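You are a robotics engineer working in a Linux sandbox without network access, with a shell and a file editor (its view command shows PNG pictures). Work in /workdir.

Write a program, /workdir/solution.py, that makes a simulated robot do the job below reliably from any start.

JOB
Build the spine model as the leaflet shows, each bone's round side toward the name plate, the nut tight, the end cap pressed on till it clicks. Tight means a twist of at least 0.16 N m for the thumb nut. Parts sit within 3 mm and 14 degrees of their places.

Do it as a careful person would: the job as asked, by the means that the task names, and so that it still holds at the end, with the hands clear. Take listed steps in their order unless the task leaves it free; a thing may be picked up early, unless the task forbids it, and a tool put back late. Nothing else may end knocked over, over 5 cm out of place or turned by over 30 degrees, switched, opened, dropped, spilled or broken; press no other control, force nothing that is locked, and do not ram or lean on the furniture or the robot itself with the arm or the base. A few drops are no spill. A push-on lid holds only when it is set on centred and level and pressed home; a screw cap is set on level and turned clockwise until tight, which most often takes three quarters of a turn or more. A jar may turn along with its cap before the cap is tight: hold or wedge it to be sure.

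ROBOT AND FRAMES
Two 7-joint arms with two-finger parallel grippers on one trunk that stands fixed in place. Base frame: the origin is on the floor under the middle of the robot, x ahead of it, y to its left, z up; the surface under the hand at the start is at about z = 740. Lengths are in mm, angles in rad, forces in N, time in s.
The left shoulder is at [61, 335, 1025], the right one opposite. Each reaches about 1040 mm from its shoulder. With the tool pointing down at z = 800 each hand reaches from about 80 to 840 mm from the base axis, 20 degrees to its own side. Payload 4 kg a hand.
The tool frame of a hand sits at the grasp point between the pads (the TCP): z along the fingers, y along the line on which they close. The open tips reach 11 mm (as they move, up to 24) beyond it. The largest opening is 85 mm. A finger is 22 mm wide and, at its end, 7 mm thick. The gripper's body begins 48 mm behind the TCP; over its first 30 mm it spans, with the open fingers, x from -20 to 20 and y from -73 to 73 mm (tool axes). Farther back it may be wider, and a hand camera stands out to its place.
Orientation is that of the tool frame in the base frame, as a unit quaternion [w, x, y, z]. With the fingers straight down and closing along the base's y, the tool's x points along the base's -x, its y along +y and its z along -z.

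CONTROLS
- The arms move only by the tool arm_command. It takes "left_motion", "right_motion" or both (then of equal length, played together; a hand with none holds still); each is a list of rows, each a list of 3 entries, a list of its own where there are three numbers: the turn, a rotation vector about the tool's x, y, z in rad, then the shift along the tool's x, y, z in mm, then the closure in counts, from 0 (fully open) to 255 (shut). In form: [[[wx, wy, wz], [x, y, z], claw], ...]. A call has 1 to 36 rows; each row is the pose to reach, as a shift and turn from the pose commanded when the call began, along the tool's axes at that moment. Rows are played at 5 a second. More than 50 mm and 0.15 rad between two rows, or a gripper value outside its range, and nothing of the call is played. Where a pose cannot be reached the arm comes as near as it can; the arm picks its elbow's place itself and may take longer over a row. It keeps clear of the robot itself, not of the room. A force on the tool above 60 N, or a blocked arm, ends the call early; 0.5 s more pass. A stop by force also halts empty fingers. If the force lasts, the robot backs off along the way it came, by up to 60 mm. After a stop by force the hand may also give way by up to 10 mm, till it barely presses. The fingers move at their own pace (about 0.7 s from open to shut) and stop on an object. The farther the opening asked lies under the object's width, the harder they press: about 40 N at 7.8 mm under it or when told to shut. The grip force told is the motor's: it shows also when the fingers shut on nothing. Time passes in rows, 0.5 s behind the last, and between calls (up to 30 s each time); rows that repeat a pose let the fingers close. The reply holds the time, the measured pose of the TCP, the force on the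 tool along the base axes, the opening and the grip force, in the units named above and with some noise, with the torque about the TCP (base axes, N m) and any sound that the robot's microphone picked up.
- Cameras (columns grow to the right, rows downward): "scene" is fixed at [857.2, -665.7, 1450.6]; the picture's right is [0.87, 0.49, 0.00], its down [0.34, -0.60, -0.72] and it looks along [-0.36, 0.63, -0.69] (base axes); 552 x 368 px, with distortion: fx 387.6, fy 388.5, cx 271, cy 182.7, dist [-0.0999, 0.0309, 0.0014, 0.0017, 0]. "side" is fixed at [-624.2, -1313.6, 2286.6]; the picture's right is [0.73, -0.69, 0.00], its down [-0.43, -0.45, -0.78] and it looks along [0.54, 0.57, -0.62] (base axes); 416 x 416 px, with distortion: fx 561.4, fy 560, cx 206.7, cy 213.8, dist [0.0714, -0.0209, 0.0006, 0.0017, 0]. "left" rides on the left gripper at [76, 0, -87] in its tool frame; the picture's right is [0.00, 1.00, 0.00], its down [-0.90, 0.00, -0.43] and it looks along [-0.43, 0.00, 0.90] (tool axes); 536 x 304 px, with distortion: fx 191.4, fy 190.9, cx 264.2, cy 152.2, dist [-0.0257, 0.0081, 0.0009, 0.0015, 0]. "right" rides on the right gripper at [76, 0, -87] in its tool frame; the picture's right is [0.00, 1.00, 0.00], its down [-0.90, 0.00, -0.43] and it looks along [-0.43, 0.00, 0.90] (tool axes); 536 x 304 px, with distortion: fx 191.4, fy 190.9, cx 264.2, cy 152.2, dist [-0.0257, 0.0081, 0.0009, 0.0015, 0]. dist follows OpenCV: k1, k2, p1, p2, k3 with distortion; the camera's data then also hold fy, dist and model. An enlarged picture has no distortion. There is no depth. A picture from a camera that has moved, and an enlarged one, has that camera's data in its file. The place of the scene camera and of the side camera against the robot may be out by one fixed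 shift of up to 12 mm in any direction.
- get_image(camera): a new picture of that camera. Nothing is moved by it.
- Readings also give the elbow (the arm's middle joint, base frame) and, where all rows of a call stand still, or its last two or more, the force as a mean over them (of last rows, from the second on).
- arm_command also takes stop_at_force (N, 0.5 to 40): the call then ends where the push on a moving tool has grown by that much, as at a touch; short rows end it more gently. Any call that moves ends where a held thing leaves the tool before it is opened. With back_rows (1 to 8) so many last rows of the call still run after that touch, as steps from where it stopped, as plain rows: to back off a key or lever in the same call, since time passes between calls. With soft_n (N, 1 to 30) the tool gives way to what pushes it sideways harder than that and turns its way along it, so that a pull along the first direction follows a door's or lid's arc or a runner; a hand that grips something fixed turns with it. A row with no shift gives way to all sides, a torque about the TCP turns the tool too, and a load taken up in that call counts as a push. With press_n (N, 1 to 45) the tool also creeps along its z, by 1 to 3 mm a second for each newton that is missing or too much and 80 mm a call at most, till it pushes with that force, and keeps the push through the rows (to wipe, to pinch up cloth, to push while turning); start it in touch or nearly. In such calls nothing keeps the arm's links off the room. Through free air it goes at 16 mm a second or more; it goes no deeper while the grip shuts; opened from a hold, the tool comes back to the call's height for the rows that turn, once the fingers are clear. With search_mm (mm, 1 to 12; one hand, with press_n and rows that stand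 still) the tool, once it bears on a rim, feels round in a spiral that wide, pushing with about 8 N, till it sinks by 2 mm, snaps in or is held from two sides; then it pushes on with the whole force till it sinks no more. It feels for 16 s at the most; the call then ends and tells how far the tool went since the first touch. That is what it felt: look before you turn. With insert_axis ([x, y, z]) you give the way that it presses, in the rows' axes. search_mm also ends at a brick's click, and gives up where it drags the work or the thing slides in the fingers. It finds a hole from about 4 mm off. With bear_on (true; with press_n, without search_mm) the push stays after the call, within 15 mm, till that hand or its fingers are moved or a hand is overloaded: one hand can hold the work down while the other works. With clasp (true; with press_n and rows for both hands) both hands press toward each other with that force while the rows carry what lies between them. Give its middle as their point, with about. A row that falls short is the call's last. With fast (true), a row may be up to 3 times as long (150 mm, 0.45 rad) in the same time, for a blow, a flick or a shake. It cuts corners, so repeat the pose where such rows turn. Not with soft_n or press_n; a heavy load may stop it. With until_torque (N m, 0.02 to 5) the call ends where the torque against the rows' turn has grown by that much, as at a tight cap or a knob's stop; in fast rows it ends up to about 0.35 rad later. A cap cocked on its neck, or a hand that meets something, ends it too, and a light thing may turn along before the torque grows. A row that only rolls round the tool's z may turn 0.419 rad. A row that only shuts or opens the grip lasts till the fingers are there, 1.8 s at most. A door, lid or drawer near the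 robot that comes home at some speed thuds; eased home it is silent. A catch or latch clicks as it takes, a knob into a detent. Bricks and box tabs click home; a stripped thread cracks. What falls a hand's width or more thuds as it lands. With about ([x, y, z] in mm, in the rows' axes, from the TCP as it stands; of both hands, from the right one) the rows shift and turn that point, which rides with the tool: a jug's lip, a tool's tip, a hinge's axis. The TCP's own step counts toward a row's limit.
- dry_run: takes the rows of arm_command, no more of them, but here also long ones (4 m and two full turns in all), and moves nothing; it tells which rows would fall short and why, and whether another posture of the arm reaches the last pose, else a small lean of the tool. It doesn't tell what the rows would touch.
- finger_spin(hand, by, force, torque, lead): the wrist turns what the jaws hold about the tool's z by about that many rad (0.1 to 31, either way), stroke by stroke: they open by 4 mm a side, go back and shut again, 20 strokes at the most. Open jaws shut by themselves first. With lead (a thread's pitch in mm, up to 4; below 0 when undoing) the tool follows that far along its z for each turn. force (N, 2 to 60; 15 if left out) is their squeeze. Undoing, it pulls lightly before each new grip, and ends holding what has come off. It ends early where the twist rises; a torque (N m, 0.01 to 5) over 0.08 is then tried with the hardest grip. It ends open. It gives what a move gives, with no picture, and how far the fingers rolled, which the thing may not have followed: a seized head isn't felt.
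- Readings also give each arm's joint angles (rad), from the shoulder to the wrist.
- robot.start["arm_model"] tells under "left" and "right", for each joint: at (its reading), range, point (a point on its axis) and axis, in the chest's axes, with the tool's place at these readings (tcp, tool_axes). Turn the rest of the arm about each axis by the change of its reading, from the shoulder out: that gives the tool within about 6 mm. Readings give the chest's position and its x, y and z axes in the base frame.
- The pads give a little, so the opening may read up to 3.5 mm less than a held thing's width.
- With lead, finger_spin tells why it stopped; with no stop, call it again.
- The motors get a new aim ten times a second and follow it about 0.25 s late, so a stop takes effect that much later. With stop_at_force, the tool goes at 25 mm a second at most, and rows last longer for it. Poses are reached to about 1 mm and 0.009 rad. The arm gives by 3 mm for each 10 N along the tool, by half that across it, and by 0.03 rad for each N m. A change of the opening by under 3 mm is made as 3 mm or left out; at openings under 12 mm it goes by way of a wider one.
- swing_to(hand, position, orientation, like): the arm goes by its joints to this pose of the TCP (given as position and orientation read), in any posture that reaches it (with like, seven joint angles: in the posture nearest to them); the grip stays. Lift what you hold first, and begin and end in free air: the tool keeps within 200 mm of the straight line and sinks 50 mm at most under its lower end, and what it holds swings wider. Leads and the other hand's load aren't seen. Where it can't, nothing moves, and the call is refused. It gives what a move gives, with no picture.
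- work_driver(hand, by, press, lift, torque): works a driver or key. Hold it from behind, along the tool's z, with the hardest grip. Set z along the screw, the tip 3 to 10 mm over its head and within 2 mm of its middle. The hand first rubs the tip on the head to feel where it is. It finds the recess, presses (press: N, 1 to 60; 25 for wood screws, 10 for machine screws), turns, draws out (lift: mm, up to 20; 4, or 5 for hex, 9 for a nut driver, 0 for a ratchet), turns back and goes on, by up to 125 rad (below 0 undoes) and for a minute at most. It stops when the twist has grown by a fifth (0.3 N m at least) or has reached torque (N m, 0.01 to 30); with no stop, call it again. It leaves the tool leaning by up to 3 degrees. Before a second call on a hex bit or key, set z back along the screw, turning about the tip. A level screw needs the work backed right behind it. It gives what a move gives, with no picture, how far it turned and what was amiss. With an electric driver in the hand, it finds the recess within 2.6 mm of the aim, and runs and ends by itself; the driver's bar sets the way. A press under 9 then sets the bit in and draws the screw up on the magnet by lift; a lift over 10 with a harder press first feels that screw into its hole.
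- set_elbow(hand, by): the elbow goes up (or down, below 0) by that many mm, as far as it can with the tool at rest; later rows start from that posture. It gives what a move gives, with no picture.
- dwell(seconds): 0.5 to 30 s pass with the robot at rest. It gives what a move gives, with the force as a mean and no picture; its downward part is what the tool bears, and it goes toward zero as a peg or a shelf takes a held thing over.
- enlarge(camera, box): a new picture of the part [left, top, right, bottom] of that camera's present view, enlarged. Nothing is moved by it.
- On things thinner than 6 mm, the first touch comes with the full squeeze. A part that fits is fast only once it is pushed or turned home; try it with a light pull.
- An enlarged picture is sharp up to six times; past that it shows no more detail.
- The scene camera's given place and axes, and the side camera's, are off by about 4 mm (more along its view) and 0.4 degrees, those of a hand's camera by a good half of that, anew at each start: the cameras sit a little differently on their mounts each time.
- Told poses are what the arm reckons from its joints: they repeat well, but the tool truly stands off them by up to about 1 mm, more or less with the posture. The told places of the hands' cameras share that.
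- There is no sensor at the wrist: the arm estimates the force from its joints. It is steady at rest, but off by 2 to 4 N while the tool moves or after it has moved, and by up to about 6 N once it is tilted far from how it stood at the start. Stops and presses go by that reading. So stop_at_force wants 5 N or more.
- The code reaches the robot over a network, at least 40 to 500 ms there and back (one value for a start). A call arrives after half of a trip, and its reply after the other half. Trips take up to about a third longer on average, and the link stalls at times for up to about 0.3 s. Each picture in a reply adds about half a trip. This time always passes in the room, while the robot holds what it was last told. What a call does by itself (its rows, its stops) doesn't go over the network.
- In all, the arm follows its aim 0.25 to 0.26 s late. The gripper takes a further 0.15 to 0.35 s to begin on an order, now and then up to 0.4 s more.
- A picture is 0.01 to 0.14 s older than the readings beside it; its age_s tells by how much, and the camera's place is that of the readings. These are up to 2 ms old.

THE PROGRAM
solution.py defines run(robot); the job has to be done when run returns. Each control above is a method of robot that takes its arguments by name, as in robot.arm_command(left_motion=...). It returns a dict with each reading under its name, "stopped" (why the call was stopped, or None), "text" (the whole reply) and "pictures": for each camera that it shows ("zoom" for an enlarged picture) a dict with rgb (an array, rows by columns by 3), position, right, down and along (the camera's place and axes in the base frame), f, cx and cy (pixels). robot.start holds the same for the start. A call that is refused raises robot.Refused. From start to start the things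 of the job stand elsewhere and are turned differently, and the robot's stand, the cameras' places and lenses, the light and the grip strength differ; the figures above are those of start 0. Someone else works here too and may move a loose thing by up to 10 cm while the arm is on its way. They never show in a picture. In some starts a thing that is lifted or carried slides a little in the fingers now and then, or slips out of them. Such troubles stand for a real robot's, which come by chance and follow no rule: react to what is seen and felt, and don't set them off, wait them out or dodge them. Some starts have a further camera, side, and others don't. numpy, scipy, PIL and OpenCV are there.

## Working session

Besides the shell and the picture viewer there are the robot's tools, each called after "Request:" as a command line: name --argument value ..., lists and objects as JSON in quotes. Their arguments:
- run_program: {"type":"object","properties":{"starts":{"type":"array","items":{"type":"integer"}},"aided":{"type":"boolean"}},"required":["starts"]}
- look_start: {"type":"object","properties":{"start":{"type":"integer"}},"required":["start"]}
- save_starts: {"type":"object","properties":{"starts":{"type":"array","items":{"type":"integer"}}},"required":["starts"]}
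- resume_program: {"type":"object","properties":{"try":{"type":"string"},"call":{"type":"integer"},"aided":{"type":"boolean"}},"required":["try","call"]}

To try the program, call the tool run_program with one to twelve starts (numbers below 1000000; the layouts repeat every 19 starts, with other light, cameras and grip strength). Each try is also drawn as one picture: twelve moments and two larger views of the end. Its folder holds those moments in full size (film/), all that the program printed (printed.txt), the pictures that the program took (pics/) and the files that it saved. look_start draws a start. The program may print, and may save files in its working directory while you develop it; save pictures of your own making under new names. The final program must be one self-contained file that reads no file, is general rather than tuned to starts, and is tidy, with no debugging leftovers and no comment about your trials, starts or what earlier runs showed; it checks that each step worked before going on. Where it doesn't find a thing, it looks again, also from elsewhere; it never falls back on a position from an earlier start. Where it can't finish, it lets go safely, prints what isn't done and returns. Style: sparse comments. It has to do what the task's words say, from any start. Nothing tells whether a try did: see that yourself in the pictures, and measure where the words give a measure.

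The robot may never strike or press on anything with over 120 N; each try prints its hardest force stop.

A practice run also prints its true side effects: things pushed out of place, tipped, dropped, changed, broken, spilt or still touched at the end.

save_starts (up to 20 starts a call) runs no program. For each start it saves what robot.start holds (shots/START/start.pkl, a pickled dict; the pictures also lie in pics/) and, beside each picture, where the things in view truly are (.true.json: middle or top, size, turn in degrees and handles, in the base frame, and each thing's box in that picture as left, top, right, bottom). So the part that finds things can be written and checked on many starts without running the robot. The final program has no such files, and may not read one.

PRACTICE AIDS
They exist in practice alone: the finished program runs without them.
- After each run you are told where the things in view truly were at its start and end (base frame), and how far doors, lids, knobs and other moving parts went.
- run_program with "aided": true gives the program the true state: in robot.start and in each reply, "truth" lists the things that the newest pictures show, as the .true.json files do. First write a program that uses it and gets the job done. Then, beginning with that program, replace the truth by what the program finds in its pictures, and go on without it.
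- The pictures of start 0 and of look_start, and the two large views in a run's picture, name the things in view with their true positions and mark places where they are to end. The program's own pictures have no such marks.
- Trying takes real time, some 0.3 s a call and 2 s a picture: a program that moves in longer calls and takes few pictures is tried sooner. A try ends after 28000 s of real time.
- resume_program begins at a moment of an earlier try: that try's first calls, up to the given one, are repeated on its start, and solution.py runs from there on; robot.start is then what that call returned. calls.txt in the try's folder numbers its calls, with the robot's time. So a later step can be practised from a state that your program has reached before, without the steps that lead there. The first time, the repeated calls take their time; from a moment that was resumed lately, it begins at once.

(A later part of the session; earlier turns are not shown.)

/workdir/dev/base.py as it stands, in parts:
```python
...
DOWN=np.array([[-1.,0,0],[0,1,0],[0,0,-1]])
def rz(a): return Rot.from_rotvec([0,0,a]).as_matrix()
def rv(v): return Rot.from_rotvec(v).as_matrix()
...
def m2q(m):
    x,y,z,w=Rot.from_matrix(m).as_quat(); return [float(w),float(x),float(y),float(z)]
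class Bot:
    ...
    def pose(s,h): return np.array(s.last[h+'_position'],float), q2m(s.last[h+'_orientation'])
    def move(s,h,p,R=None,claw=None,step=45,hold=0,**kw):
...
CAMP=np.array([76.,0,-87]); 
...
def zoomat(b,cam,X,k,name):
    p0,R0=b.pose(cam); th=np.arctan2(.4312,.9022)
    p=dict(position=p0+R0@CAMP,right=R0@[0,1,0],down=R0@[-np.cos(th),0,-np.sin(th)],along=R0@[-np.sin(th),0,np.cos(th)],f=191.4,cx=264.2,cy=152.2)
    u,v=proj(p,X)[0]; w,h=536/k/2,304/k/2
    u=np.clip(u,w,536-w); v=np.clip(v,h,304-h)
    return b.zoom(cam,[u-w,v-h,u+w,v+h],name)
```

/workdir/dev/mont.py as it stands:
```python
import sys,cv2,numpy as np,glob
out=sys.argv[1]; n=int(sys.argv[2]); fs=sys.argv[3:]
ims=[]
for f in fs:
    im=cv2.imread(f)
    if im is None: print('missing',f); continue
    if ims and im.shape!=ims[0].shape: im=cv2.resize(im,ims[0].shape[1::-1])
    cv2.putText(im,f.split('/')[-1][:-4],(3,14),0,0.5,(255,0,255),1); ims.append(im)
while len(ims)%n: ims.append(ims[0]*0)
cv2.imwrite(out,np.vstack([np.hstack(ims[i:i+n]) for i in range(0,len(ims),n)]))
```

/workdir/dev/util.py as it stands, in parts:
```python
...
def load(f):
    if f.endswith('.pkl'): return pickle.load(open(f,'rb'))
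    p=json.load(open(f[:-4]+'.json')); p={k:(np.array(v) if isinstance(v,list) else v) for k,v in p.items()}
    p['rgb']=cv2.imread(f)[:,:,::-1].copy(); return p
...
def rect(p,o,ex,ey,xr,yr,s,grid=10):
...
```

View /tmp/a.png

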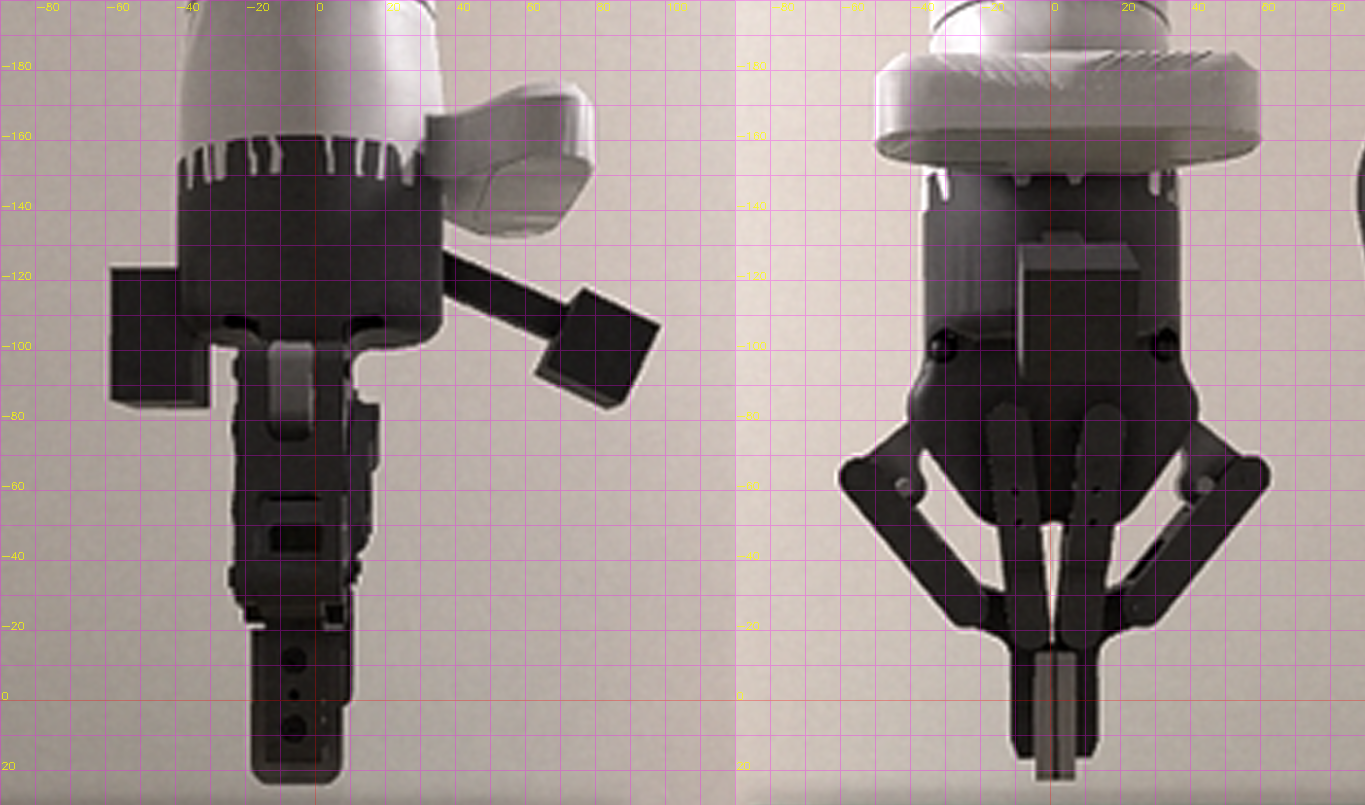

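```bash
cd /workdir; dev/py -c "
import json,numpy as np
from collections import defaultdict
D=defaultdict(list)
for s in range(19):
    T=json.load(open(f'shots/{s}/pics/000_scene.true.json'))['things']
    st=[t for t in T if 'stand' in t['name']][0]['centre']
    for t in T:
        D[t['name']].append(t['centre'])
        if t['tilt'] or t['foot_top_z'][0] not in (740,749): print(s,t['name'],t['centre'],np.subtract(t['centre'],st)[:2],t['yaw'],t['tilt'],t['foot_top_z'])
for k,v in D.items(): print(k,np.min(v,0),np.max(v,0))
"
cat > dev/kin.py <<'EOF'
class Chain:
    def __init__(s, m, chest):
        s.q0=np.array(m['at']); s.lo,s.hi=np.array(m['range']).T
        s.pt=np.array(m['point'])+chest; s.ax=np.array(m['axis']); s.ax/=np.linalg.norm(s.ax,axis=1)[:,None]
        s.tcp=np.array(m['tcp'])+chest; s.R0=Rot.from_matrix(np.array(m['tool_axes']).T).as_matrix()
        s.K=np.array([np.cross(np.eye(3),a) for a in s.ax]); s.K2=s.K@s.K
    def fk(s,q):
        q=np.atleast_2d(q)-s.q0; n=len(q)
        R=np.tile(np.eye(3),(n,1,1)); t=np.zeros((n,3)); P=np.empty((n,7,3)); A=np.empty((n,7,3))
        for j in range(7):
            P[:,j]=R@s.pt[j]+t; A[:,j]=R@s.ax[j]
            R=R@(np.eye(3)+np.sin(q[:,j,None,None])*s.K[j]+(1-np.cos(q[:,j,None,None]))*s.K2[j])
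            t=P[:,j]-R@s.pt[j]
        return R@s.tcp+t,R@s.R0,P,A
    def ik(s,p,R,q,it=40):
        q=np.array(np.atleast_2d(q),float)
        for _ in range(it):
            p1,R1,P,A=s.fk(q)
            e=np.hstack([(p-p1)/300,Rot.from_matrix(R@R1.transpose(0,2,1)).as_rotvec()])
            J=np.concatenate([np.cross(A,p1[:,None]-P)/300,A],2)
            dq=(J@np.linalg.solve(J.transpose(0,2,1)@J+1e-4*np.eye(6),e[...,None]))[...,0]
            q=np.clip(q+dq/np.maximum(1,np.abs(dq).max(1)/0.4)[:,None],s.lo,s.hi)
        return q,np.linalg.norm(e,axis=1)
EOF
cat dev/base.py dev/kin.py > solution.py; cat >> solution.py <<'EOF'
def run(robot):
    np.set_printoptions(precision=3,suppress=True,linewidth=200)
    b=Bot(robot); C=Chain(robot.start['arm_model']['right'],np.array(robot.start['chest position']))
    h='right'; T=rv([0,-np.radians(50),0])@DOWN
    def Q(): return np.array(b.last['right_joint angles'])
    def sw(p,R,seed):
        q,e=C.ik(np.array(p,float),R,seed); t0=b.last['t']; q0=Q()
        try: b.last=robot.swing_to(hand=h,position=list(map(float,p)),orientation=m2q(R),like=q[0].tolist())
        except robot.Refused as ex: print('refused',ex); return
        print('swing',q[0],e,'->',Q(),'dt',b.last['t']-t0,'maxdq',abs(q0-Q()).max(),b.pose(h)[0],Rot.from_matrix(R@b.pose(h)[1].T).as_rotvec(), 'fk',C.fk(Q())[0][0], b.last['right_elbow'],C.fk(Q())[2][0,3])
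    def mv(p,R):
        q=Q(); p0,R0=b.pose(h); w=Rot.from_matrix(R@R0.T).as_rotvec()
        for k in np.linspace(0,1,20): q=C.ik(p0+(np.array(p)-p0)*k,rv(w*k)@R0,q,4)[0]
        b.move(h,p,R,hold=1); print('move pred',q[0],'got',Q(),b.pose(h)[0],b.last['right_contact_force'])
    sw([450,-250,1000],T,Q()); print(b.last['text'])
    sw([450,-250,1000],T,[0,.5,-.3,2,0,0,2.5])
    mv([450,-250,850],T)
    mv([450,-100,1050],T)
    mv([450,-100,850],T)
    sw([450,-350,900],rz(2.)@DOWN,[0,.5,-.3,1.5,0,1,-1])
    sw([650,-350,900],rz(4.)@DOWN,[0,.5,-.3,1.5,0,1,1])
    sw([450,-150,1050],T,[0,.5,-.3,2,0,0,2.5])
    goal=np.array([460,-150,1040.])
    for rep in range(3):
      goal=goal+[3.3,-2.1,1.7]
      for i in range(5):
        p0,R0=b.pose(h)
        b.last=robot.arm_command(right_motion=[[Rot.from_matrix(R0.T@T).as_rotvec().tolist(),(R0.T@(goal-p0)).tolist(),0]]*2)
        print(b.last['t'],b.pose(h)[0]-goal,Rot.from_matrix(b.pose(h)[1]@T.T).as_rotvec(),b.last['right_mean force'])
    for i in range(4):
        b.last=robot.arm_command(right_motion=[[[0,0,0],[0,0,0],0]]*2); print('still',b.pose(h)[0]-goal,b.last['right_mean force'])
    for i in range(12):
        b.last=robot.arm_command(right_motion=[[[0,0,0],[0,0.3 if i<6 else -.3,0],0]]*2); print('0.3',b.pose(h)[0]-goal,b.last['right_mean force'])
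    p=robot.get_image(camera='right'); print(p.keys(),p['pictures']['right']['position'],b.pose(h))
    p=robot.enlarge(camera='right',box=[100,100,200,200]); print(p.keys())
EOF
```

```text
0 spinal disc [451.0, -281.0, 750.0] [-109. -298.] -83.0 22 [739.0, 762.0]
0 spinal disc [443.0, 23.0, 749.0] [-117.    6.] 121.0 15 [738.0, 760.0]
1 spinal disc [458.0, 48.0, 753.0] [-102.  131.] -51.0 26 [736.0, 770.0]
2 green-tipped vertebra [449.0, 189.0, 761.0] [-111.  272.] 179.0 20 [729.0, 792.0]
4 spinal disc [506.0, -258.0, 752.0] [-104. -125.] 40.0 22 [737.0, 767.0]
8 thumb nut [767.0, -82.0, 752.0] [207. -99.] 120.0 42 [733.0, 771.0]
9 end cap [772.0, 14.0, 747.0] [212.  47.] 92.0 88 [737.0, 757.0]
10 spinal disc [495.0, -109.0, 750.0] [-115.   24.] -169.0 14 [739.0, 761.0]
11 spinal disc [446.0, 138.0, 749.0] [-114.  121.] -75.0 17 [738.0, 760.0]
13 spinal disc [458.0, -468.0, 753.0] [-102. -335.] 20.0 24 [738.0, 768.0]
13 blue-tipped vertebra [455.0, 19.0, 762.0] [-105.  152.] -101.0 10 [740.0, 784.0]
14 spinal disc [445.0, -448.0, 750.0] [-115. -315.] 170.0 14 [739.0, 761.0]
14 green-tipped vertebra [445.0, 152.0, 761.0] [-115.  285.] 118.0 13 [734.0, 789.0]
15 blue-tipped vertebra [438.0, -85.0, 761.0] [-122.   -2.] 89.0 10 [738.0, 783.0]
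16 spinal disc [443.0, 23.0, 750.0] [-117.  -44.] -159.0 14 [739.0, 761.0]
17 spinal disc [445.0, -39.0, 750.0] [-115.  -56.] 150.0 14 [738.0, 761.0]
18 green-tipped vertebra [494.0, 75.0, 759.0] [-116.  158.] 10.0 18 [727.0, 791.0]
18 blue-tipped vertebra [473.0, -66.0, 759.0] [-137.   17.] -86.0 6 [740.0, 779.0]
sacrum [ 653. -292.  780.] [787.  70. 780.]
spinal disc [ 303. -562.  744.] [643. 213. 753.]
red-tipped vertebra [639.  20. 764.] [758. 255. 764.]
yellow-tipped vertebra [ 664. -458.  764.] [ 783. -214.  764.]
green-tipped vertebra [344.  48. 755.] [596. 313. 764.]
blue-tipped vertebra [ 334. -157.  755.] [605. 334. 764.]
purple-tipped vertebra [636.  64. 764.] [773. 394. 764.]
steel collar [ 659. -254.  753.] [799.  92. 753.]
thumb nut [ 662. -196.  752.] [807. 116. 755.]
end cap [ 660. -203.  747.] [772. 145. 757.]
spine stand [ 560. -133.  892.] [610.  67. 892.]
```

Request:
run_program --starts '[0]'

```text
start 0: the program crashed; ended at 45 s after 9 calls; force stops 0; side effects: none; picture: runs/005_start0/film.png
truly, at the start (base frame, mm): sacrum middle [689.0, -113.0, 780.0], turned -104.0 degrees; spinal disc middle [346.0, -101.0, 744.0], turned -173.0 degrees; red-tipped vertebra middle [711.0, 190.0, 764.0], turned 22.0 degrees; spinal disc middle [392.0, -204.0, 744.0], turned 44.0 degrees; yellow-tipped vertebra middle [752.0, -263.0, 764.0], turned -99.0 degrees; spinal disc middle [451.0, -281.0, 750.0], turned -83.0 degrees; green-tipped vertebra middle [573.0, 159.0, 764.0], turned 180.0 degrees; spinal disc middle [443.0, 23.0, 749.0], turned 121.0 degrees; blue-tipped vertebra middle [436.0, 171.0, 755.0], turned -28.0 degrees; spinal disc middle [521.0, -222.0, 753.0], turned -80.0 degrees; purple-tipped vertebra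 middle [636.0, 351.0, 764.0], turned -90.0 degrees; spinal disc middle [552.0, -293.0, 753.0], turned -62.0 degrees; steel collar middle [756.0, -161.0, 753.0], turned -145.0 degrees; thumb nut middle [731.0, 39.0, 755.0], turned 15.0 degrees; end cap middle [735.0, 83.0, 757.0], turned 32.0 degrees; spine stand middle [560.0, 17.0, 892.0], turned -90.0 degrees
truly, at the end (base frame, mm): sacrum middle [689.0, -113.0, 780.0], turned -104.0 degrees; spinal disc middle [346.0, -101.0, 744.0], turned -173.0 degrees; red-tipped vertebra middle [711.0, 190.0, 764.0], turned 22.0 degrees; spinal disc middle [392.0, -204.0, 744.0], turned 44.0 degrees; yellow-tipped vertebra middle [752.0, -263.0, 764.0], turned -99.0 degrees; spinal disc middle [451.0, -281.0, 750.0], turned -83.0 degrees; green-tipped vertebra middle [573.0, 159.0, 764.0], turned 180.0 degrees; spinal disc middle [443.0, 23.0, 749.0], turned 121.0 degrees; blue-tipped vertebra middle [436.0, 171.0, 755.0], turned -28.0 degrees; spinal disc middle [521.0, -222.0, 753.0], turned -80.0 degrees; purple-tipped vertebra middle [636.0, 351.0, 764.0], turned -90.0 degrees; spinal disc middle [552.0, -293.0, 753.0], turned -62.0 degrees; steel collar middle [756.0, -161.0, 753.0], turned -145.0 degrees; thumb nut middle [731.0, 39.0, 755.0], turned 15.0 degrees; end cap middle [735.0, 83.0, 757.0], turned 32.0 degrees; spine stand middle [560.0, 17.0, 892.0], turned -90.0 degrees
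7]
right_orientation: [0.424, 0.001, 0.906, 0.0]
right_contact_force: [1.0, -0.8, 2.2]
right_wrist_torque: [0.15, 0.25, 0.42]
right_grip_width: 85.1
right_gripper_force: 0.1
right_joint angles: [-1.595, 0.059, -2.033, 2.505, 1.997, 0.408, 0.86]
right_elbow: [45.1, -349.1, 1445.1]
chest position: [-0.0, 0.2, 1024.6]
chest axes: [[1.0, 0.0, 0.0], [0.0, 1.0, 0.0], [0.0, 0.0, 1.0]]
swing [ 0.687 -0.063  0.202  2.531 -1.219 -0.398  3.054] [0.965] -> [-1.108 -0.265 -1.279  2.499  0.297 -0.143  2.546] dt 7.000000000000001 maxdq 1.7000000000000002 [ 449.6 -250.1  999.7] [-0.002  0.001  0.004] fk [ 449.34  -249.501  999.471] [-1.3, -229.8, 1429.1] [  -0.69  -230.39  1429.069]
move pred [-2.088 -0.835 -2.117  2.531  0.328 -1.044  2.307] got [-1.342 -0.312 -1.457  2.531  0.501 -0.251  2.351] [ 450.4 -249.9  982.1] [1.0, 0.6, 1.8]
move pred [-1.002 -0.432 -1.548  2.144  0.309  0.304  2.17 ] got [-1.004 -0.435 -1.548  2.142  0.297  0.305  2.18 ] [ 450.   -99.2 1050.6] [0.6, 0.6, 2.1]
move pred [-1.509 -0.912 -2.083  2.401  0.115 -0.386  1.991] got [-1.627 -0.808 -2.276  2.407 -0.298 -0.422  2.443] [ 450.8 -101.1  849.6] [0.4, 0.0, 1.6]
swing [-0.149  0.38  -0.125  1.911  0.061  0.854 -1.148] [0.] -> [-0.15   0.377 -0.126  1.916  0.061  0.846 -1.147] dt 11.2 maxdq 3.59 [ 450.2 -350.1  900.5] [-0.001  0.006 -0.003] fk [ 450.246 -349.574  899.935] [211.0, -357.8, 1415.8] [ 211.59  -358.263 1416.099]
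swing [-0.08   0.788 -0.09   1.153  0.068  1.204  0.85 ] [0.] -> [-0.082  0.791 -0.098  1.15   0.079  1.206  0.841] dt 6.4999999999999964 maxdq 1.988 [ 649.9 -350.1  899.8] [ 0.003 -0.001  0.   ] fk [ 650.132 -350.293  899.063] [357.0, -359.9, 1321.0] [ 357.281 -359.726 1320.896]
swing [2.36  0.419 1.949 2.296 0.089 0.218 2.519] [0.] -> [2.368 0.403 1.943 2.295 0.176 0.218 2.435] dt 7.0 maxdq 2.4499999999999997 [ 450.1 -149.3 1049.8] [-0.    -0.002 -0.004] fk [ 450.382 -149.559 1049.582] [-51.9, -201.1, 1409.1] [ -52.088 -200.683 1409.343]
Traceback (most recent call last):
  File "solution.py", line 101, in run
    print(b.last['t'],b.pose(h)[0]-goal,Rot.from_matrix(b.pose(h)[1]@T.T).as_rotvec(),b.last['right_mean force'])
                                                                                      ~~~~~~^^^^^^^^^^^^^^^^^^^^
KeyError: 'right_mean force'
```

```bash
cd /workdir; cat $(ls -d runs/* | tail -1)/printed.txt
```

```text
swing [-1.739  0.056 -2.156  2.503  2.008  0.385  0.863] [0.] -> [-1.595  0.059 -2.033  2.505  1.997  0.408  0.86 ] dt 5.8 maxdq 1.7600000000000002 [ 449.5 -249.7  999.7] [-0.001  0.003  0.002] fk [ 449.369 -249.652  999.362] [45.1, -349.1, 1445.1] [  44.979 -348.593 1444.949]
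t: 5.8
left_position: [447.3, 105.1, 1055.0]
left_orientation: [0.0, 0.0, 1.0, 0.0]
left_contact_force: [-0.5, 1.9, -0.9]
left_wrist_torque: [-0.26, 0.02, -0.03]
left_grip_width: 85.1
left_gripper_force: 0.1
left_joint angles: [0.241, 0.37, -0.417, 1.407, 0.148, 1.398, 2.482]
left_elbow: [207.0, 299.9, 1418.2]
right_position: [449.5, -249.7, 999.7]
right_orientation: [0.424, 0.001, 0.906, 0.0]
right_contact_force: [1.0, -0.8, 2.2]
right_wrist_torque: [0.15, 0.25, 0.42]
right_grip_width: 85.1
right_gripper_force: 0.1
right_joint angles: [-1.595, 0.059, -2.033, 2.505, 1.997, 0.408, 0.86]
right_elbow: [45.1, -349.1, 1445.1]
chest position: [-0.0, 0.2, 1024.6]
chest axes: [[1.0, 0.0, 0.0], [0.0, 1.0, 0.0], [0.0, 0.0, 1.0]]
swing [ 0.687 -0.063  0.202  2.531 -1.219 -0.398  3.054] [0.965] -> [-1.108 -0.265 -1.279  2.499  0.297 -0.143  2.546] dt 7.000000000000001 maxdq 1.7000000000000002 [ 449.6 -250.1  999.7] [-0.002  0.001  0.004] fk [ 449.34  -249.501  999.471] [-1.3, -229.8, 1429.1] [  -0.69  -230.39  1429.069]
move pred [-2.088 -0.835 -2.117  2.531  0.328 -1.044  2.307] got [-1.342 -0.312 -1.457  2.531  0.501 -0.251  2.351] [ 450.4 -249.9  982.1] [1.0, 0.6, 1.8]
move pred [-1.002 -0.432 -1.548  2.144  0.309  0.304  2.17 ] got [-1.004 -0.435 -1.548  2.142  0.297  0.305  2.18 ] [ 450.   -99.2 1050.6] [0.6, 0.6, 2.1]
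move pred [-1.509 -0.912 -2.083  2.401  0.115 -0.386  1.991] got [-1.627 -0.808 -2.276  2.407 -0.298 -0.422  2.443] [ 450.8 -101.1  849.6] [0.4, 0.0, 1.6]
swing [-0.149  0.38  -0.125  1.911  0.061  0.854 -1.148] [0.] -> [-0.15   0.377 -0.126  1.916  0.061  0.846 -1.147] dt 11.2 maxdq 3.59 [ 450.2 -350.1  900.5] [-0.001  0.006 -0.003] fk [ 450.246 -349.574  899.935] [211.0, -357.8, 1415.8] [ 211.59  -358.263 1416.099]
swing [-0.08   0.788 -0.09   1.153  0.068  1.204  0.85 ] [0.] -> [-0.082  0.791 -0.098  1.15   0.079  1.206  0.841] dt 6.4999999999999964 maxdq 1.988 [ 649.9 -350.1  899.8] [ 0.003 -0.001  0.   ] fk [ 650.132 -350.293  899.063] [357.0, -359.9, 1321.0] [ 357.281 -359.726 1320.896]
swing [2.36  0.419 1.949 2.296 0.089 0.218 2.519] [0.] -> [2.368 0.403 1.943 2.295 0.176 0.218 2.435] dt 7.0 maxdq 2.4499999999999997 [ 450.1 -149.3 1049.8] [-0.    -0.002 -0.004] fk [ 450.382 -149.559 1049.582] [-51.9, -201.1, 1409.1] [ -52.088 -200.683 1409.343]
Traceback (most recent call last):
  File "solution.py", line 101, in run
    print(b.last['t'],b.pose(h)[0]-goal,Rot.from_matrix(b.pose(h)[1]@T.T).as_rotvec(),b.last['right_mean force'])
                                                                                      ~~~~~~^^^^^^^^^^^^^^^^^^^^
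KeyError: 'right_mean force'
```

```bash
cd /workdir; cat dev/base.py dev/kin.py > solution.py; cat >> solution.py <<'EOF'
def run(robot):
    np.set_printoptions(precision=3,suppress=True,linewidth=200)
    b=Bot(robot)
    h='right'; T=rv([0,-np.radians(50),0])@DOWN
    b.move(h,[530,-100,1100],T)
    goal=np.array([530,-80,1060.])
    def pr(tag): print(tag,b.last['t'],b.pose(h)[0]-goal,Rot.from_matrix(b.pose(h)[1]@T.T).as_rotvec(),b.last.get('right_mean force'))
    for rep in range(3):
      goal=goal+[3.3,-2.1,1.7]
      for i in range(5):
        p0,R0=b.pose(h)
        b.last=robot.arm_command(right_motion=[[Rot.from_matrix(R0.T@T).as_rotvec().tolist(),(R0.T@(goal-p0)).tolist(),0]]*3)
        pr('corr')
    for i in range(3):
        b.last=robot.arm_command(right_motion=[[[0,0,0],[0,0,0],0]]*2); pr('still')
    b.last=robot.dwell(seconds=3); pr('dwell')
    for i in range(12):
        b.last=robot.arm_command(right_motion=[[[0,0,0],[0,0.3 if i<6 else -.3,0],0]]*3); pr('y.3')
    for i in range(12):
        b.last=robot.arm_command(right_motion=[[[0,0,0],(T.T@[0.3 if i<6 else -.3,0,0]).tolist(),0]]*3); pr('x.3')
    for i in range(10):
        b.last=robot.arm_command(right_motion=[[[0,0,0],(T.T@[0,0,-20]).tolist(),0]]); pr('down')
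    p=robot.get_image(camera='right'); print(p.keys(),p['pictures']['right']['position'],b.pose(h))
    p=robot.enlarge(camera='right',box=[100,100,200,200]); print(p.keys())
EOF
```

```text
(no output)
```

Request:
run_program --starts '[0]'

```text
start 0: the program ran to its end; ended at 65 s after 56 calls; force stops 0; side effects: none; picture: runs/006_start0/film.png
truly, at the start (base frame, mm): sacrum middle [689.0, -113.0, 780.0], turned -104.0 degrees; spinal disc middle [346.0, -101.0, 744.0], turned -173.0 degrees; red-tipped vertebra middle [711.0, 190.0, 764.0], turned 22.0 degrees; spinal disc middle [392.0, -204.0, 744.0], turned 44.0 degrees; yellow-tipped vertebra middle [752.0, -263.0, 764.0], turned -99.0 degrees; spinal disc middle [451.0, -281.0, 750.0], turned -83.0 degrees; green-tipped vertebra middle [573.0, 159.0, 764.0], turned 180.0 degrees; spinal disc middle [443.0, 23.0, 749.0], turned 121.0 degrees; blue-tipped vertebra middle [436.0, 171.0, 755.0], turned -28.0 degrees; spinal disc middle [521.0, -222.0, 753.0], turned -80.0 degrees; purple-tipped vertebra middle [636.0, 351.0, 764.0], turned -90.0 degrees; spinal disc middle [552.0, -293.0, 753.0], turned -62.0 degrees; steel collar middle [756.0, -161.0, 753.0], turned -145.0 degrees; thumb nut middle [731.0, 39.0, 755.0], turned 15.0 degrees; end cap middle [735.0, 83.0, 757.0], turned 32.0 degrees; spine stand middle [560.0, 17.0, 892.0], turned -90.0 degrees
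truly, at the end (base frame, mm): sacrum middle [689.0, -113.0, 780.0], turned -104.0 degrees; spinal disc middle [346.0, -101.0, 744.0], turned -173.0 degrees; red-tipped vertebra middle [711.0, 190.0, 764.0], turned 22.0 degrees; spinal disc middle [392.0, -204.0, 744.0], turned 44.0 degrees; yellow-tipped vertebra middle [752.0, -263.0, 764.0], turned -99.0 degrees; spinal disc middle [451.0, -281.0, 750.0], turned -83.0 degrees; green-tipped vertebra middle [573.0, 159.0, 764.0], turned 180.0 degrees; spinal disc middle [443.0, 23.0, 749.0], turned 121.0 degrees; blue-tipped vertebra middle [436.0, 171.0, 755.0], turned -28.0 degrees; spinal disc middle [521.0, -222.0, 753.0], turned -80.0 degrees; purple-tipped vertebra middle [636.0, 351.0, 764.0], turned -90.0 degrees; spinal disc middle [552.0, -293.0, 753.0], turned -62.0 degrees; steel collar middle [756.0, -161.0, 753.0], turned -145.0 degrees; thumb nut middle [731.0, 39.0, 755.0], turned 15.0 degrees; end cap middle [735.0, 83.0, 757.0], turned 32.0 degrees; spine stand middle [560.0, 17.0, 892.0], turned -90.0 degrees
.0 [-0.2  0.3 -0. ] [0.002 0.005 0.001] [-0.05, 0.92, 0.42]
y.3 28.2 [-0.2  0.3 -0. ] [0.002 0.005 0.001] [-0.07, 0.93, 0.44]
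y.3 29.4 [-0.2  0.3 -0. ] [0.002 0.005 0.001] [-0.1, 0.93, 0.44]
y.3 30.6 [-0.2  0.3 -0. ] [0.002 0.005 0.001] [-0.09, 0.95, 0.44]
y.3 31.8 [-0.6  1.2  0.2] [0.002 0.005 0.001] [2.29, 1.43, -0.04]
y.3 33.1 [-0.6  1.2  0.3] [0.002 0.005 0.001] [2.3, 1.41, -0.07]
y.3 34.3 [ 0.3  1.7 -0.2] [0.002 0.005 0.001] [2.32, 1.66, 1.28]
y.3 35.5 [ 0.3  1.7 -0.1] [0.002 0.005 0.001] [2.33, 1.64, 1.29]
y.3 36.7 [ 0.3  1.7 -0.1] [0.002 0.005 0.001] [2.33, 1.64, 1.27]
y.3 37.9 [-0.9  1.  -0. ] [0.002 0.005 0.001] [2.05, 0.48, 0.99]
y.3 39.1 [-0.3  0.4  0.2] [0.002 0.005 0.001] [1.33, 0.1, 1.27]
y.3 40.3 [-0.3  0.4  0.1] [0.002 0.005 0.001] [1.27, 0.11, 1.28]
y.3 41.5 [-0.3  0.4  0.1] [0.002 0.005 0.001] [1.29, 0.08, 1.26]
x.3 42.8 [-0.3  0.4  0.1] [0.002 0.005 0.001] [1.29, 0.05, 1.28]
x.3 44.0 [-0.3  0.4  0.1] [0.002 0.005 0.001] [1.31, 0.02, 1.25]
x.3 45.2 [ 0.1 -0.7  0.3] [0.002 0.005 0.001] [0.08, 0.19, 2.0]
x.3 46.4 [ 0.9 -0.   0.1] [0.002 0.005 0.001] [-0.79, -0.14, 2.07]
x.3 47.6 [ 0.9 -0.   0.2] [0.002 0.005 0.001] [-0.78, -0.16, 2.07]
x.3 49.0 [ 0.9 -0.   0.2] [0.002 0.005 0.001] [-0.78, -0.16, 2.06]
x.3 50.2 [ 0.9 -0.   0.2] [0.002 0.005 0.001] [-0.77, -0.17, 2.05]
x.3 51.4 [ 0.9 -0.   0.2] [0.002 0.005 0.001] [-0.75, -0.16, 2.07]
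x.3 52.6 [ 0.9 -0.   0.2] [0.002 0.005 0.001] [-0.74, -0.17, 2.06]
x.3 53.9 [ 0.1 -0.7  0.2] [0.002 0.005 0.001] [-0.91, 0.53, 2.11]
x.3 55.1 [ 0.2 -0.6  0.1] [0.002 0.005 0.001] [-0.95, 0.75, 2.07]
x.3 56.3 [-0.4  0.4  0.1] [0.002 0.005 0.001] [-0.26, 0.73, 2.36]
down 57.1 [ -0.4   0.6 -20.1] [0.    0.005 0.   ] None
down 57.9 [ -0.4   0.6 -40.5] [0.    0.005 0.   ] None
down 58.7 [ -0.6   0.3 -60.3] [0.002 0.005 0.001] None
down 59.5 [ -0.7  -0.  -80.1] [0.002 0.005 0.001] None
down 60.3 [  -0.9   -0.2 -100.5] [0.    0.005 0.   ] None
down 61.2 [  -0.3    0.2 -120.3] [0.    0.005 0.   ] None
down 62.0 [  -0.4    0.1 -140. ] [0.    0.005 0.   ] None
down 62.8 [  -0.4   -0.2 -160.6] [0.    0.005 0.   ] None
down 63.6 [   0.    -0.3 -180.2] [0.002 0.005 0.001] None
down 64.5 [  -0.9   -0.4 -200.6] [0.    0.005 0.   ] None
dict_keys(['stopped', 'text', 'taken', 'pictures']) [423.6 -87.6 863.5] (array([539. , -86.7, 864.5]), array([[-0.647,  0.   ,  0.763],
       [ 0.   ,  1.   ,  0.   ],
       [-0.763,  0.   , -0.647]]))
dict_keys(['stopped', 'text', '3.00 times; it has an f, cx and cy of its own', 'pictures'])
```

```bash
cd /workdir; cat $(ls -d runs/* | tail -1)/printed.txt
```

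```text
corr 3.3 [-0.9  0.9  1.1] [ 0.003 -0.001  0.004] [1.5, -0.66, 1.33]
corr 4.5 [ 1.2 -0.5 -0.1] [ 0.003 -0.001  0.004] [1.01, -0.05, 2.01]
corr 5.7 [-0.8  0.  -0.1] [ 0.003 -0.001 -0.005] [0.8, -0.41, 1.91]
corr 6.9 [-0.3  0.3  0.1] [-0.006 -0.001 -0.001] [0.44, 0.31, 2.29]
corr 8.2 [-0.1 -0.3  0.1] [0.002 0.004 0.001] [-0.27, 0.59, 1.53]
corr 9.4 [0.5 0.8 0. ] [ 0.002 -0.003  0.001] [-1.01, 0.8, 2.02]
corr 10.6 [-0.4 -0.6 -0.5] [ 0.    -0.003  0.   ] [-0.44, -0.52, 1.27]
corr 11.8 [ 0.4 -0.  -0.5] [-0.004  0.004  0.   ] [-0.17, -0.57, 1.44]
corr 13.0 [0.4 0.2 0.5] [ 0.    -0.003  0.   ] [0.66, 0.06, 0.54]
corr 14.2 [-0.7 -0.3 -0.2] [ 0.    -0.003  0.   ] [0.5, 0.12, 1.15]
corr 15.5 [-0.2  0.1  0.3] [0.002 0.005 0.001] [1.04, 0.39, 0.13]
corr 16.7 [-0.2  0.1  0.3] [0.002 0.005 0.001] [1.21, 0.53, -0.05]
corr 17.9 [ 0.2 -0.6 -0.1] [-0.003 -0.007  0.001] [0.32, 0.37, 0.32]
corr 19.1 [0.7 0.5 0.1] [ 0.004 -0.001 -0.   ] [0.53, 0.84, 0.68]
corr 20.3 [-0.2  0.3  0.1] [0.    0.005 0.   ] [-0.03, 0.92, 0.39]
still 21.3 [-0.2  0.3 -0. ] [0.002 0.005 0.001] [-0.01, 0.93, 0.37]
still 22.4 [-0.2  0.3 -0. ] [0.002 0.005 0.001] [-0.02, 0.93, 0.37]
still 23.4 [-0.2  0.3 -0. ] [0.002 0.005 0.001] [-0.03, 0.92, 0.39]
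dwell 27.0 [-0.2  0.3 -0. ] [0.002 0.005 0.001] [-0.05, 0.92, 0.42]
y.3 28.2 [-0.2  0.3 -0. ] [0.002 0.005 0.001] [-0.07, 0.93, 0.44]
y.3 29.4 [-0.2  0.3 -0. ] [0.002 0.005 0.001] [-0.1, 0.93, 0.44]
y.3 30.6 [-0.2  0.3 -0. ] [0.002 0.005 0.001] [-0.09, 0.95, 0.44]
y.3 31.8 [-0.6  1.2  0.2] [0.002 0.005 0.001] [2.29, 1.43, -0.04]
y.3 33.1 [-0.6  1.2  0.3] [0.002 0.005 0.001] [2.3, 1.41, -0.07]
y.3 34.3 [ 0.3  1.7 -0.2] [0.002 0.005 0.001] [2.32, 1.66, 1.28]
y.3 35.5 [ 0.3  1.7 -0.1] [0.002 0.005 0.001] [2.33, 1.64, 1.29]
y.3 36.7 [ 0.3  1.7 -0.1] [0.002 0.005 0.001] [2.33, 1.64, 1.27]
y.3 37.9 [-0.9  1.  -0. ] [0.002 0.005 0.001] [2.05, 0.48, 0.99]
y.3 39.1 [-0.3  0.4  0.2] [0.002 0.005 0.001] [1.33, 0.1, 1.27]
y.3 40.3 [-0.3  0.4  0.1] [0.002 0.005 0.001] [1.27, 0.11, 1.28]
y.3 41.5 [-0.3  0.4  0.1] [0.002 0.005 0.001] [1.29, 0.08, 1.26]
x.3 42.8 [-0.3  0.4  0.1] [0.002 0.005 0.001] [1.29, 0.05, 1.28]
x.3 44.0 [-0.3  0.4  0.1] [0.002 0.005 0.001] [1.31, 0.02, 1.25]
x.3 45.2 [ 0.1 -0.7  0.3] [0.002 0.005 0.001] [0.08, 0.19, 2.0]
x.3 46.4 [ 0.9 -0.   0.1] [0.002 0.005 0.001] [-0.79, -0.14, 2.07]
x.3 47.6 [ 0.9 -0.   0.2] [0.002 0.005 0.001] [-0.78, -0.16, 2.07]
x.3 49.0 [ 0.9 -0.   0.2] [0.002 0.005 0.001] [-0.78, -0.16, 2.06]
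x.3 50.2 [ 0.9 -0.   0.2] [0.002 0.005 0.001] [-0.77, -0.17, 2.05]
x.3 51.4 [ 0.9 -0.   0.2] [0.002 0.005 0.001] [-0.75, -0.16, 2.07]
x.3 52.6 [ 0.9 -0.   0.2] [0.002 0.005 0.001] [-0.74, -0.17, 2.06]
x.3 53.9 [ 0.1 -0.7  0.2] [0.002 0.005 0.001] [-0.91, 0.53, 2.11]
x.3 55.1 [ 0.2 -0.6  0.1] [0.002 0.005 0.001] [-0.95, 0.75, 2.07]
x.3 56.3 [-0.4  0.4  0.1] [0.002 0.005 0.001] [-0.26, 0.73, 2.36]
down 57.1 [ -0.4   0.6 -20.1] [0.    0.005 0.   ] None
down 57.9 [ -0.4   0.6 -40.5] [0.    0.005 0.   ] None
down 58.7 [ -0.6   0.3 -60.3] [0.002 0.005 0.001] None
down 59.5 [ -0.7  -0.  -80.1] [0.002 0.005 0.001] None
down 60.3 [  -0.9   -0.2 -100.5] [0.    0.005 0.   ] None
down 61.2 [  -0.3    0.2 -120.3] [0.    0.005 0.   ] None
down 62.0 [  -0.4    0.1 -140. ] [0.    0.005 0.   ] None
down 62.8 [  -0.4   -0.2 -160.6] [0.    0.005 0.   ] None
down 63.6 [   0.    -0.3 -180.2] [0.002 0.005 0.001] None
down 64.5 [  -0.9   -0.4 -200.6] [0.    0.005 0.   ] None
dict_keys(['stopped', 'text', 'taken', 'pictures']) [423.6 -87.6 863.5] (array([539. , -86.7, 864.5]), array([[-0.647,  0.   ,  0.763],
       [ 0.   ,  1.   ,  0.   ],
       [-0.763,  0.   , -0.647]]))
dict_keys(['stopped', 'text', '3.00 times; it has an f, cx and cy of its own', 'pictures'])
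```

```bash
cd /workdir; cat dev/base.py dev/kin.py > solution.py; cat >> solution.py <<'EOF'
def run(robot):
    b=Bot(robot); out=[]
    T=robot.start['truth']; st=[t for t in T if 'stand' in t['name']][0]['centre']
    b.move('left',[450,300,1080],DOWN); b.move('right',[450,-380,1080],DOWN)
    nd=0
    for h in ('left','right'):
      for i,t in enumerate(T):
        c=np.array(t['centre']); n=t['name'].split('-')[0].replace(' ','_')
        if (c[1]>st[1])!=(h=='left') or 'stand' in n: continue
        if 'disc' in n:
            nd+=1
            if nd>2 and not t['tilt']: continue
        for k,(dx,tilt) in enumerate(((0,0),(-110,0.35))):
            cam=c+[dx-(60 if c[0]>700 else 0),0,230+dx*.3]
            R=rv([0,-tilt-(0.2 if c[0]>700 else 0),0])@DOWN; p=cam-R@CAMP
            if np.hypot(*(p-st)[:2])<130 or (p[0]>st[0] and abs(p[1]-st[1])<130): p[1]=st[1]+(140 if h=='left' else -140)
            if k==0:
                p0=b.pose(h)[0]; b.move(h,[p0[0],st[1]+(220 if h=='left' else -220),950]); b.move(h,[p[0],st[1]+(220 if h=='left' else -220),950],R)
            b.move(h,p,R,hold=1)
            zoomat(b,h,c,3.2 if t['size'][0]>60 else 6,f'{n}{i}_{k}')
      p0=b.pose(h)[0]; b.move(h,[p0[0],st[1]+(250 if h=='left' else -250),950]); b.move(h,[450,st[1]+(300 if h=='left' else -300),1000],DOWN)
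    pickle.dump(T,open('truth.pk','wb'))
EOF
```

```text
(no output)
```

Request:
run_program --starts '[8,9]' --aided true

```text
start 8: the program ran to its end; ended at 95 s after 72 calls; force stops 0; side effects: none; picture: runs/007_start8/film.png
truly, at the start (base frame, mm): sacrum middle [677.0, -137.0, 780.0], turned -82.0 degrees; spinal disc middle [495.0, -101.0, 753.0], turned 119.0 degrees; red-tipped vertebra middle [703.0, 162.0, 764.0], turned -170.0 degrees; spinal disc middle [390.0, -206.0, 744.0], turned -109.0 degrees; yellow-tipped vertebra middle [670.0, -299.0, 764.0], turned -96.0 degrees; spinal disc middle [469.0, -272.0, 753.0], turned -121.0 degrees; green-tipped vertebra middle [367.0, 197.0, 755.0], turned 87.0 degrees; spinal disc middle [565.0, -118.0, 753.0], turned -94.0 degrees; blue-tipped vertebra middle [572.0, 264.0, 764.0], turned 101.0 degrees; spinal disc middle [565.0, -200.0, 753.0], turned -81.0 degrees; purple-tipped vertebra middle [683.0, 293.0, 764.0], turned -79.0 degrees; spinal disc middle [530.0, -417.0, 744.0], turned -141.0 degrees; steel collar middle [741.0, 62.0, 753.0], turned 87.0 degrees; thumb nut middle [767.0, -82.0, 752.0], turned 120.0 degrees; end cap middle [749.0, 16.0, 757.0], turned -177.0 degrees; spine stand middle [560.0, 17.0, 892.0], turned -90.0 degrees
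truly, at the end (base frame, mm): sacrum middle [677.0, -137.0, 780.0], turned -82.0 degrees; spinal disc middle [495.0, -101.0, 753.0], turned 119.0 degrees; red-tipped vertebra middle [703.0, 162.0, 764.0], turned -170.0 degrees; spinal disc middle [390.0, -206.0, 744.0], turned -109.0 degrees; yellow-tipped vertebra middle [670.0, -299.0, 764.0], turned -96.0 degrees; spinal disc middle [469.0, -272.0, 753.0], turned -121.0 degrees; green-tipped vertebra middle [367.0, 197.0, 755.0], turned 87.0 degrees; spinal disc middle [565.0, -118.0, 753.0], turned -94.0 degrees; blue-tipped vertebra middle [572.0, 264.0, 764.0], turned 101.0 degrees; spinal disc middle [565.0, -200.0, 753.0], turned -81.0 degrees; purple-tipped vertebra middle [683.0, 293.0, 764.0], turned -79.0 degrees; spinal disc middle [530.0, -417.0, 744.0], turned -141.0 degrees; steel collar middle [741.0, 62.0, 753.0], turned 87.0 degrees; thumb nut middle [767.0, -82.0, 752.0], turned 120.0 degrees; end cap middle [749.0, 16.0, 757.0], turned -177.0 degrees; spine stand middle [560.0, 17.0, 892.0], turned -90.0 degrees

start 9: the program ran to its end; ended at 84 s after 72 calls; force stops 0; side effects: none; picture: runs/007_start9/film.png
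truly, at the start (base frame, mm): sacrum middle [677.0, -187.0, 780.0], turned -82.0 degrees; spinal disc middle [396.0, -97.0, 744.0], turned 97.0 degrees; red-tipped vertebra middle [734.0, 151.0, 764.0], turned -4.0 degrees; spinal disc middle [393.0, -256.0, 744.0], turned 143.0 degrees; yellow-tipped vertebra middle [673.0, -328.0, 764.0], turned -163.0 degrees; spinal disc middle [430.0, -367.0, 744.0], turned -4.0 degrees; green-tipped vertebra middle [426.0, 57.0, 755.0], turned 0.0 degrees; spinal disc middle [531.0, -164.0, 753.0], turned 153.0 degrees; blue-tipped vertebra middle [540.0, 218.0, 764.0], turned 20.0 degrees; spinal disc middle [571.0, -277.0, 753.0], turned 49.0 degrees; purple-tipped vertebra middle [678.0, 261.0, 764.0], turned -80.0 degrees; spinal disc middle [559.0, -459.0, 744.0], turned 134.0 degrees; steel collar middle [704.0, -23.0, 753.0], turned -41.0 degrees; thumb nut middle [743.0, -141.0, 755.0], turned -126.0 degrees; end cap middle [772.0, 14.0, 747.0], turned 92.0 degrees; spine stand middle [560.0, -33.0, 892.0], turned -90.0 degrees
truly, at the end (base frame, mm): sacrum middle [677.0, -187.0, 780.0], turned -82.0 degrees; spinal disc middle [396.0, -97.0, 744.0], turned 97.0 degrees; red-tipped vertebra middle [734.0, 151.0, 764.0], turned -4.0 degrees; spinal disc middle [393.0, -256.0, 744.0], turned 143.0 degrees; yellow-tipped vertebra middle [673.0, -328.0, 764.0], turned -163.0 degrees; spinal disc middle [430.0, -367.0, 744.0], turned -4.0 degrees; green-tipped vertebra middle [426.0, 57.0, 755.0], turned 0.0 degrees; spinal disc middle [531.0, -164.0, 753.0], turned 153.0 degrees; blue-tipped vertebra middle [540.0, 218.0, 764.0], turned 20.0 degrees; spinal disc middle [571.0, -277.0, 753.0], turned 49.0 degrees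; purple-tipped vertebra middle [678.0, 261.0, 764.0], turned -80.0 degrees; spinal disc middle [559.0, -459.0, 744.0], turned 134.0 degrees; steel collar middle [704.0, -23.0, 753.0], turned -41.0 degrees; thumb nut middle [743.0, -141.0, 755.0], turned -126.0 degrees; end cap middle [772.0, 14.0, 747.0], turned 92.0 degrees; spine stand middle [560.0, -33.0, 892.0], turned -90.0 degrees
```

```bash
cd /workdir; ls runs/007_start8/*.png | xargs -n1 basename | tr '\n' ' '; python3 dev/mont.py /tmp/a.png 3 runs/007_start8/thumb*.png runs/007_start8/end_cap*_1.png runs/007_start9/end_cap*.png runs/007_start9/steel*_1.png runs/007_start9/sacrum*.png runs/007_start9/red*_1.png; cd runs/007_start9;  ../../dev/py -c "
from util import *
import glob
T=pickle.load(open('truth.pk','rb'))
ims=[]
for i,t in enumerate(T):
    n=t['name'].split('-')[0].replace(' ','_')
    if t['size'][0]<60 or 'stand' in n: continue
    a=np.radians(t['yaw']); c=np.array(t['centre']); c[2]=t['foot_top_z'][0]+(26 if 'sac' not in n else 58)
    im=rect(load(f'{n}{i}_0.pkl'),c,[np.cos(a),np.sin(a),0],[-np.sin(a),np.cos(a),0],(-55,55),(-50,50),5)
    ims.append(im)
cv2.imwrite('/tmp/b.png',np.vstack([np.hstack(ims[:3]),np.hstack(ims[3:])]))
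"
```

```text
blue8_0.png blue8_1.png end_cap14_0.png end_cap14_1.png film.png green6_0.png green6_1.png purple10_0.png purple10_1.png red2_0.png red2_1.png sacrum0_0.png sacrum0_1.png spinal_disc1_0.png spinal_disc1_1.png spinal_disc3_0.png spinal_disc3_1.png steel_collar12_0.png steel_collar12_1.png thumb_nut13_0.png thumb_nut13_1.png yellow4_0.png yellow4_1.png 
```

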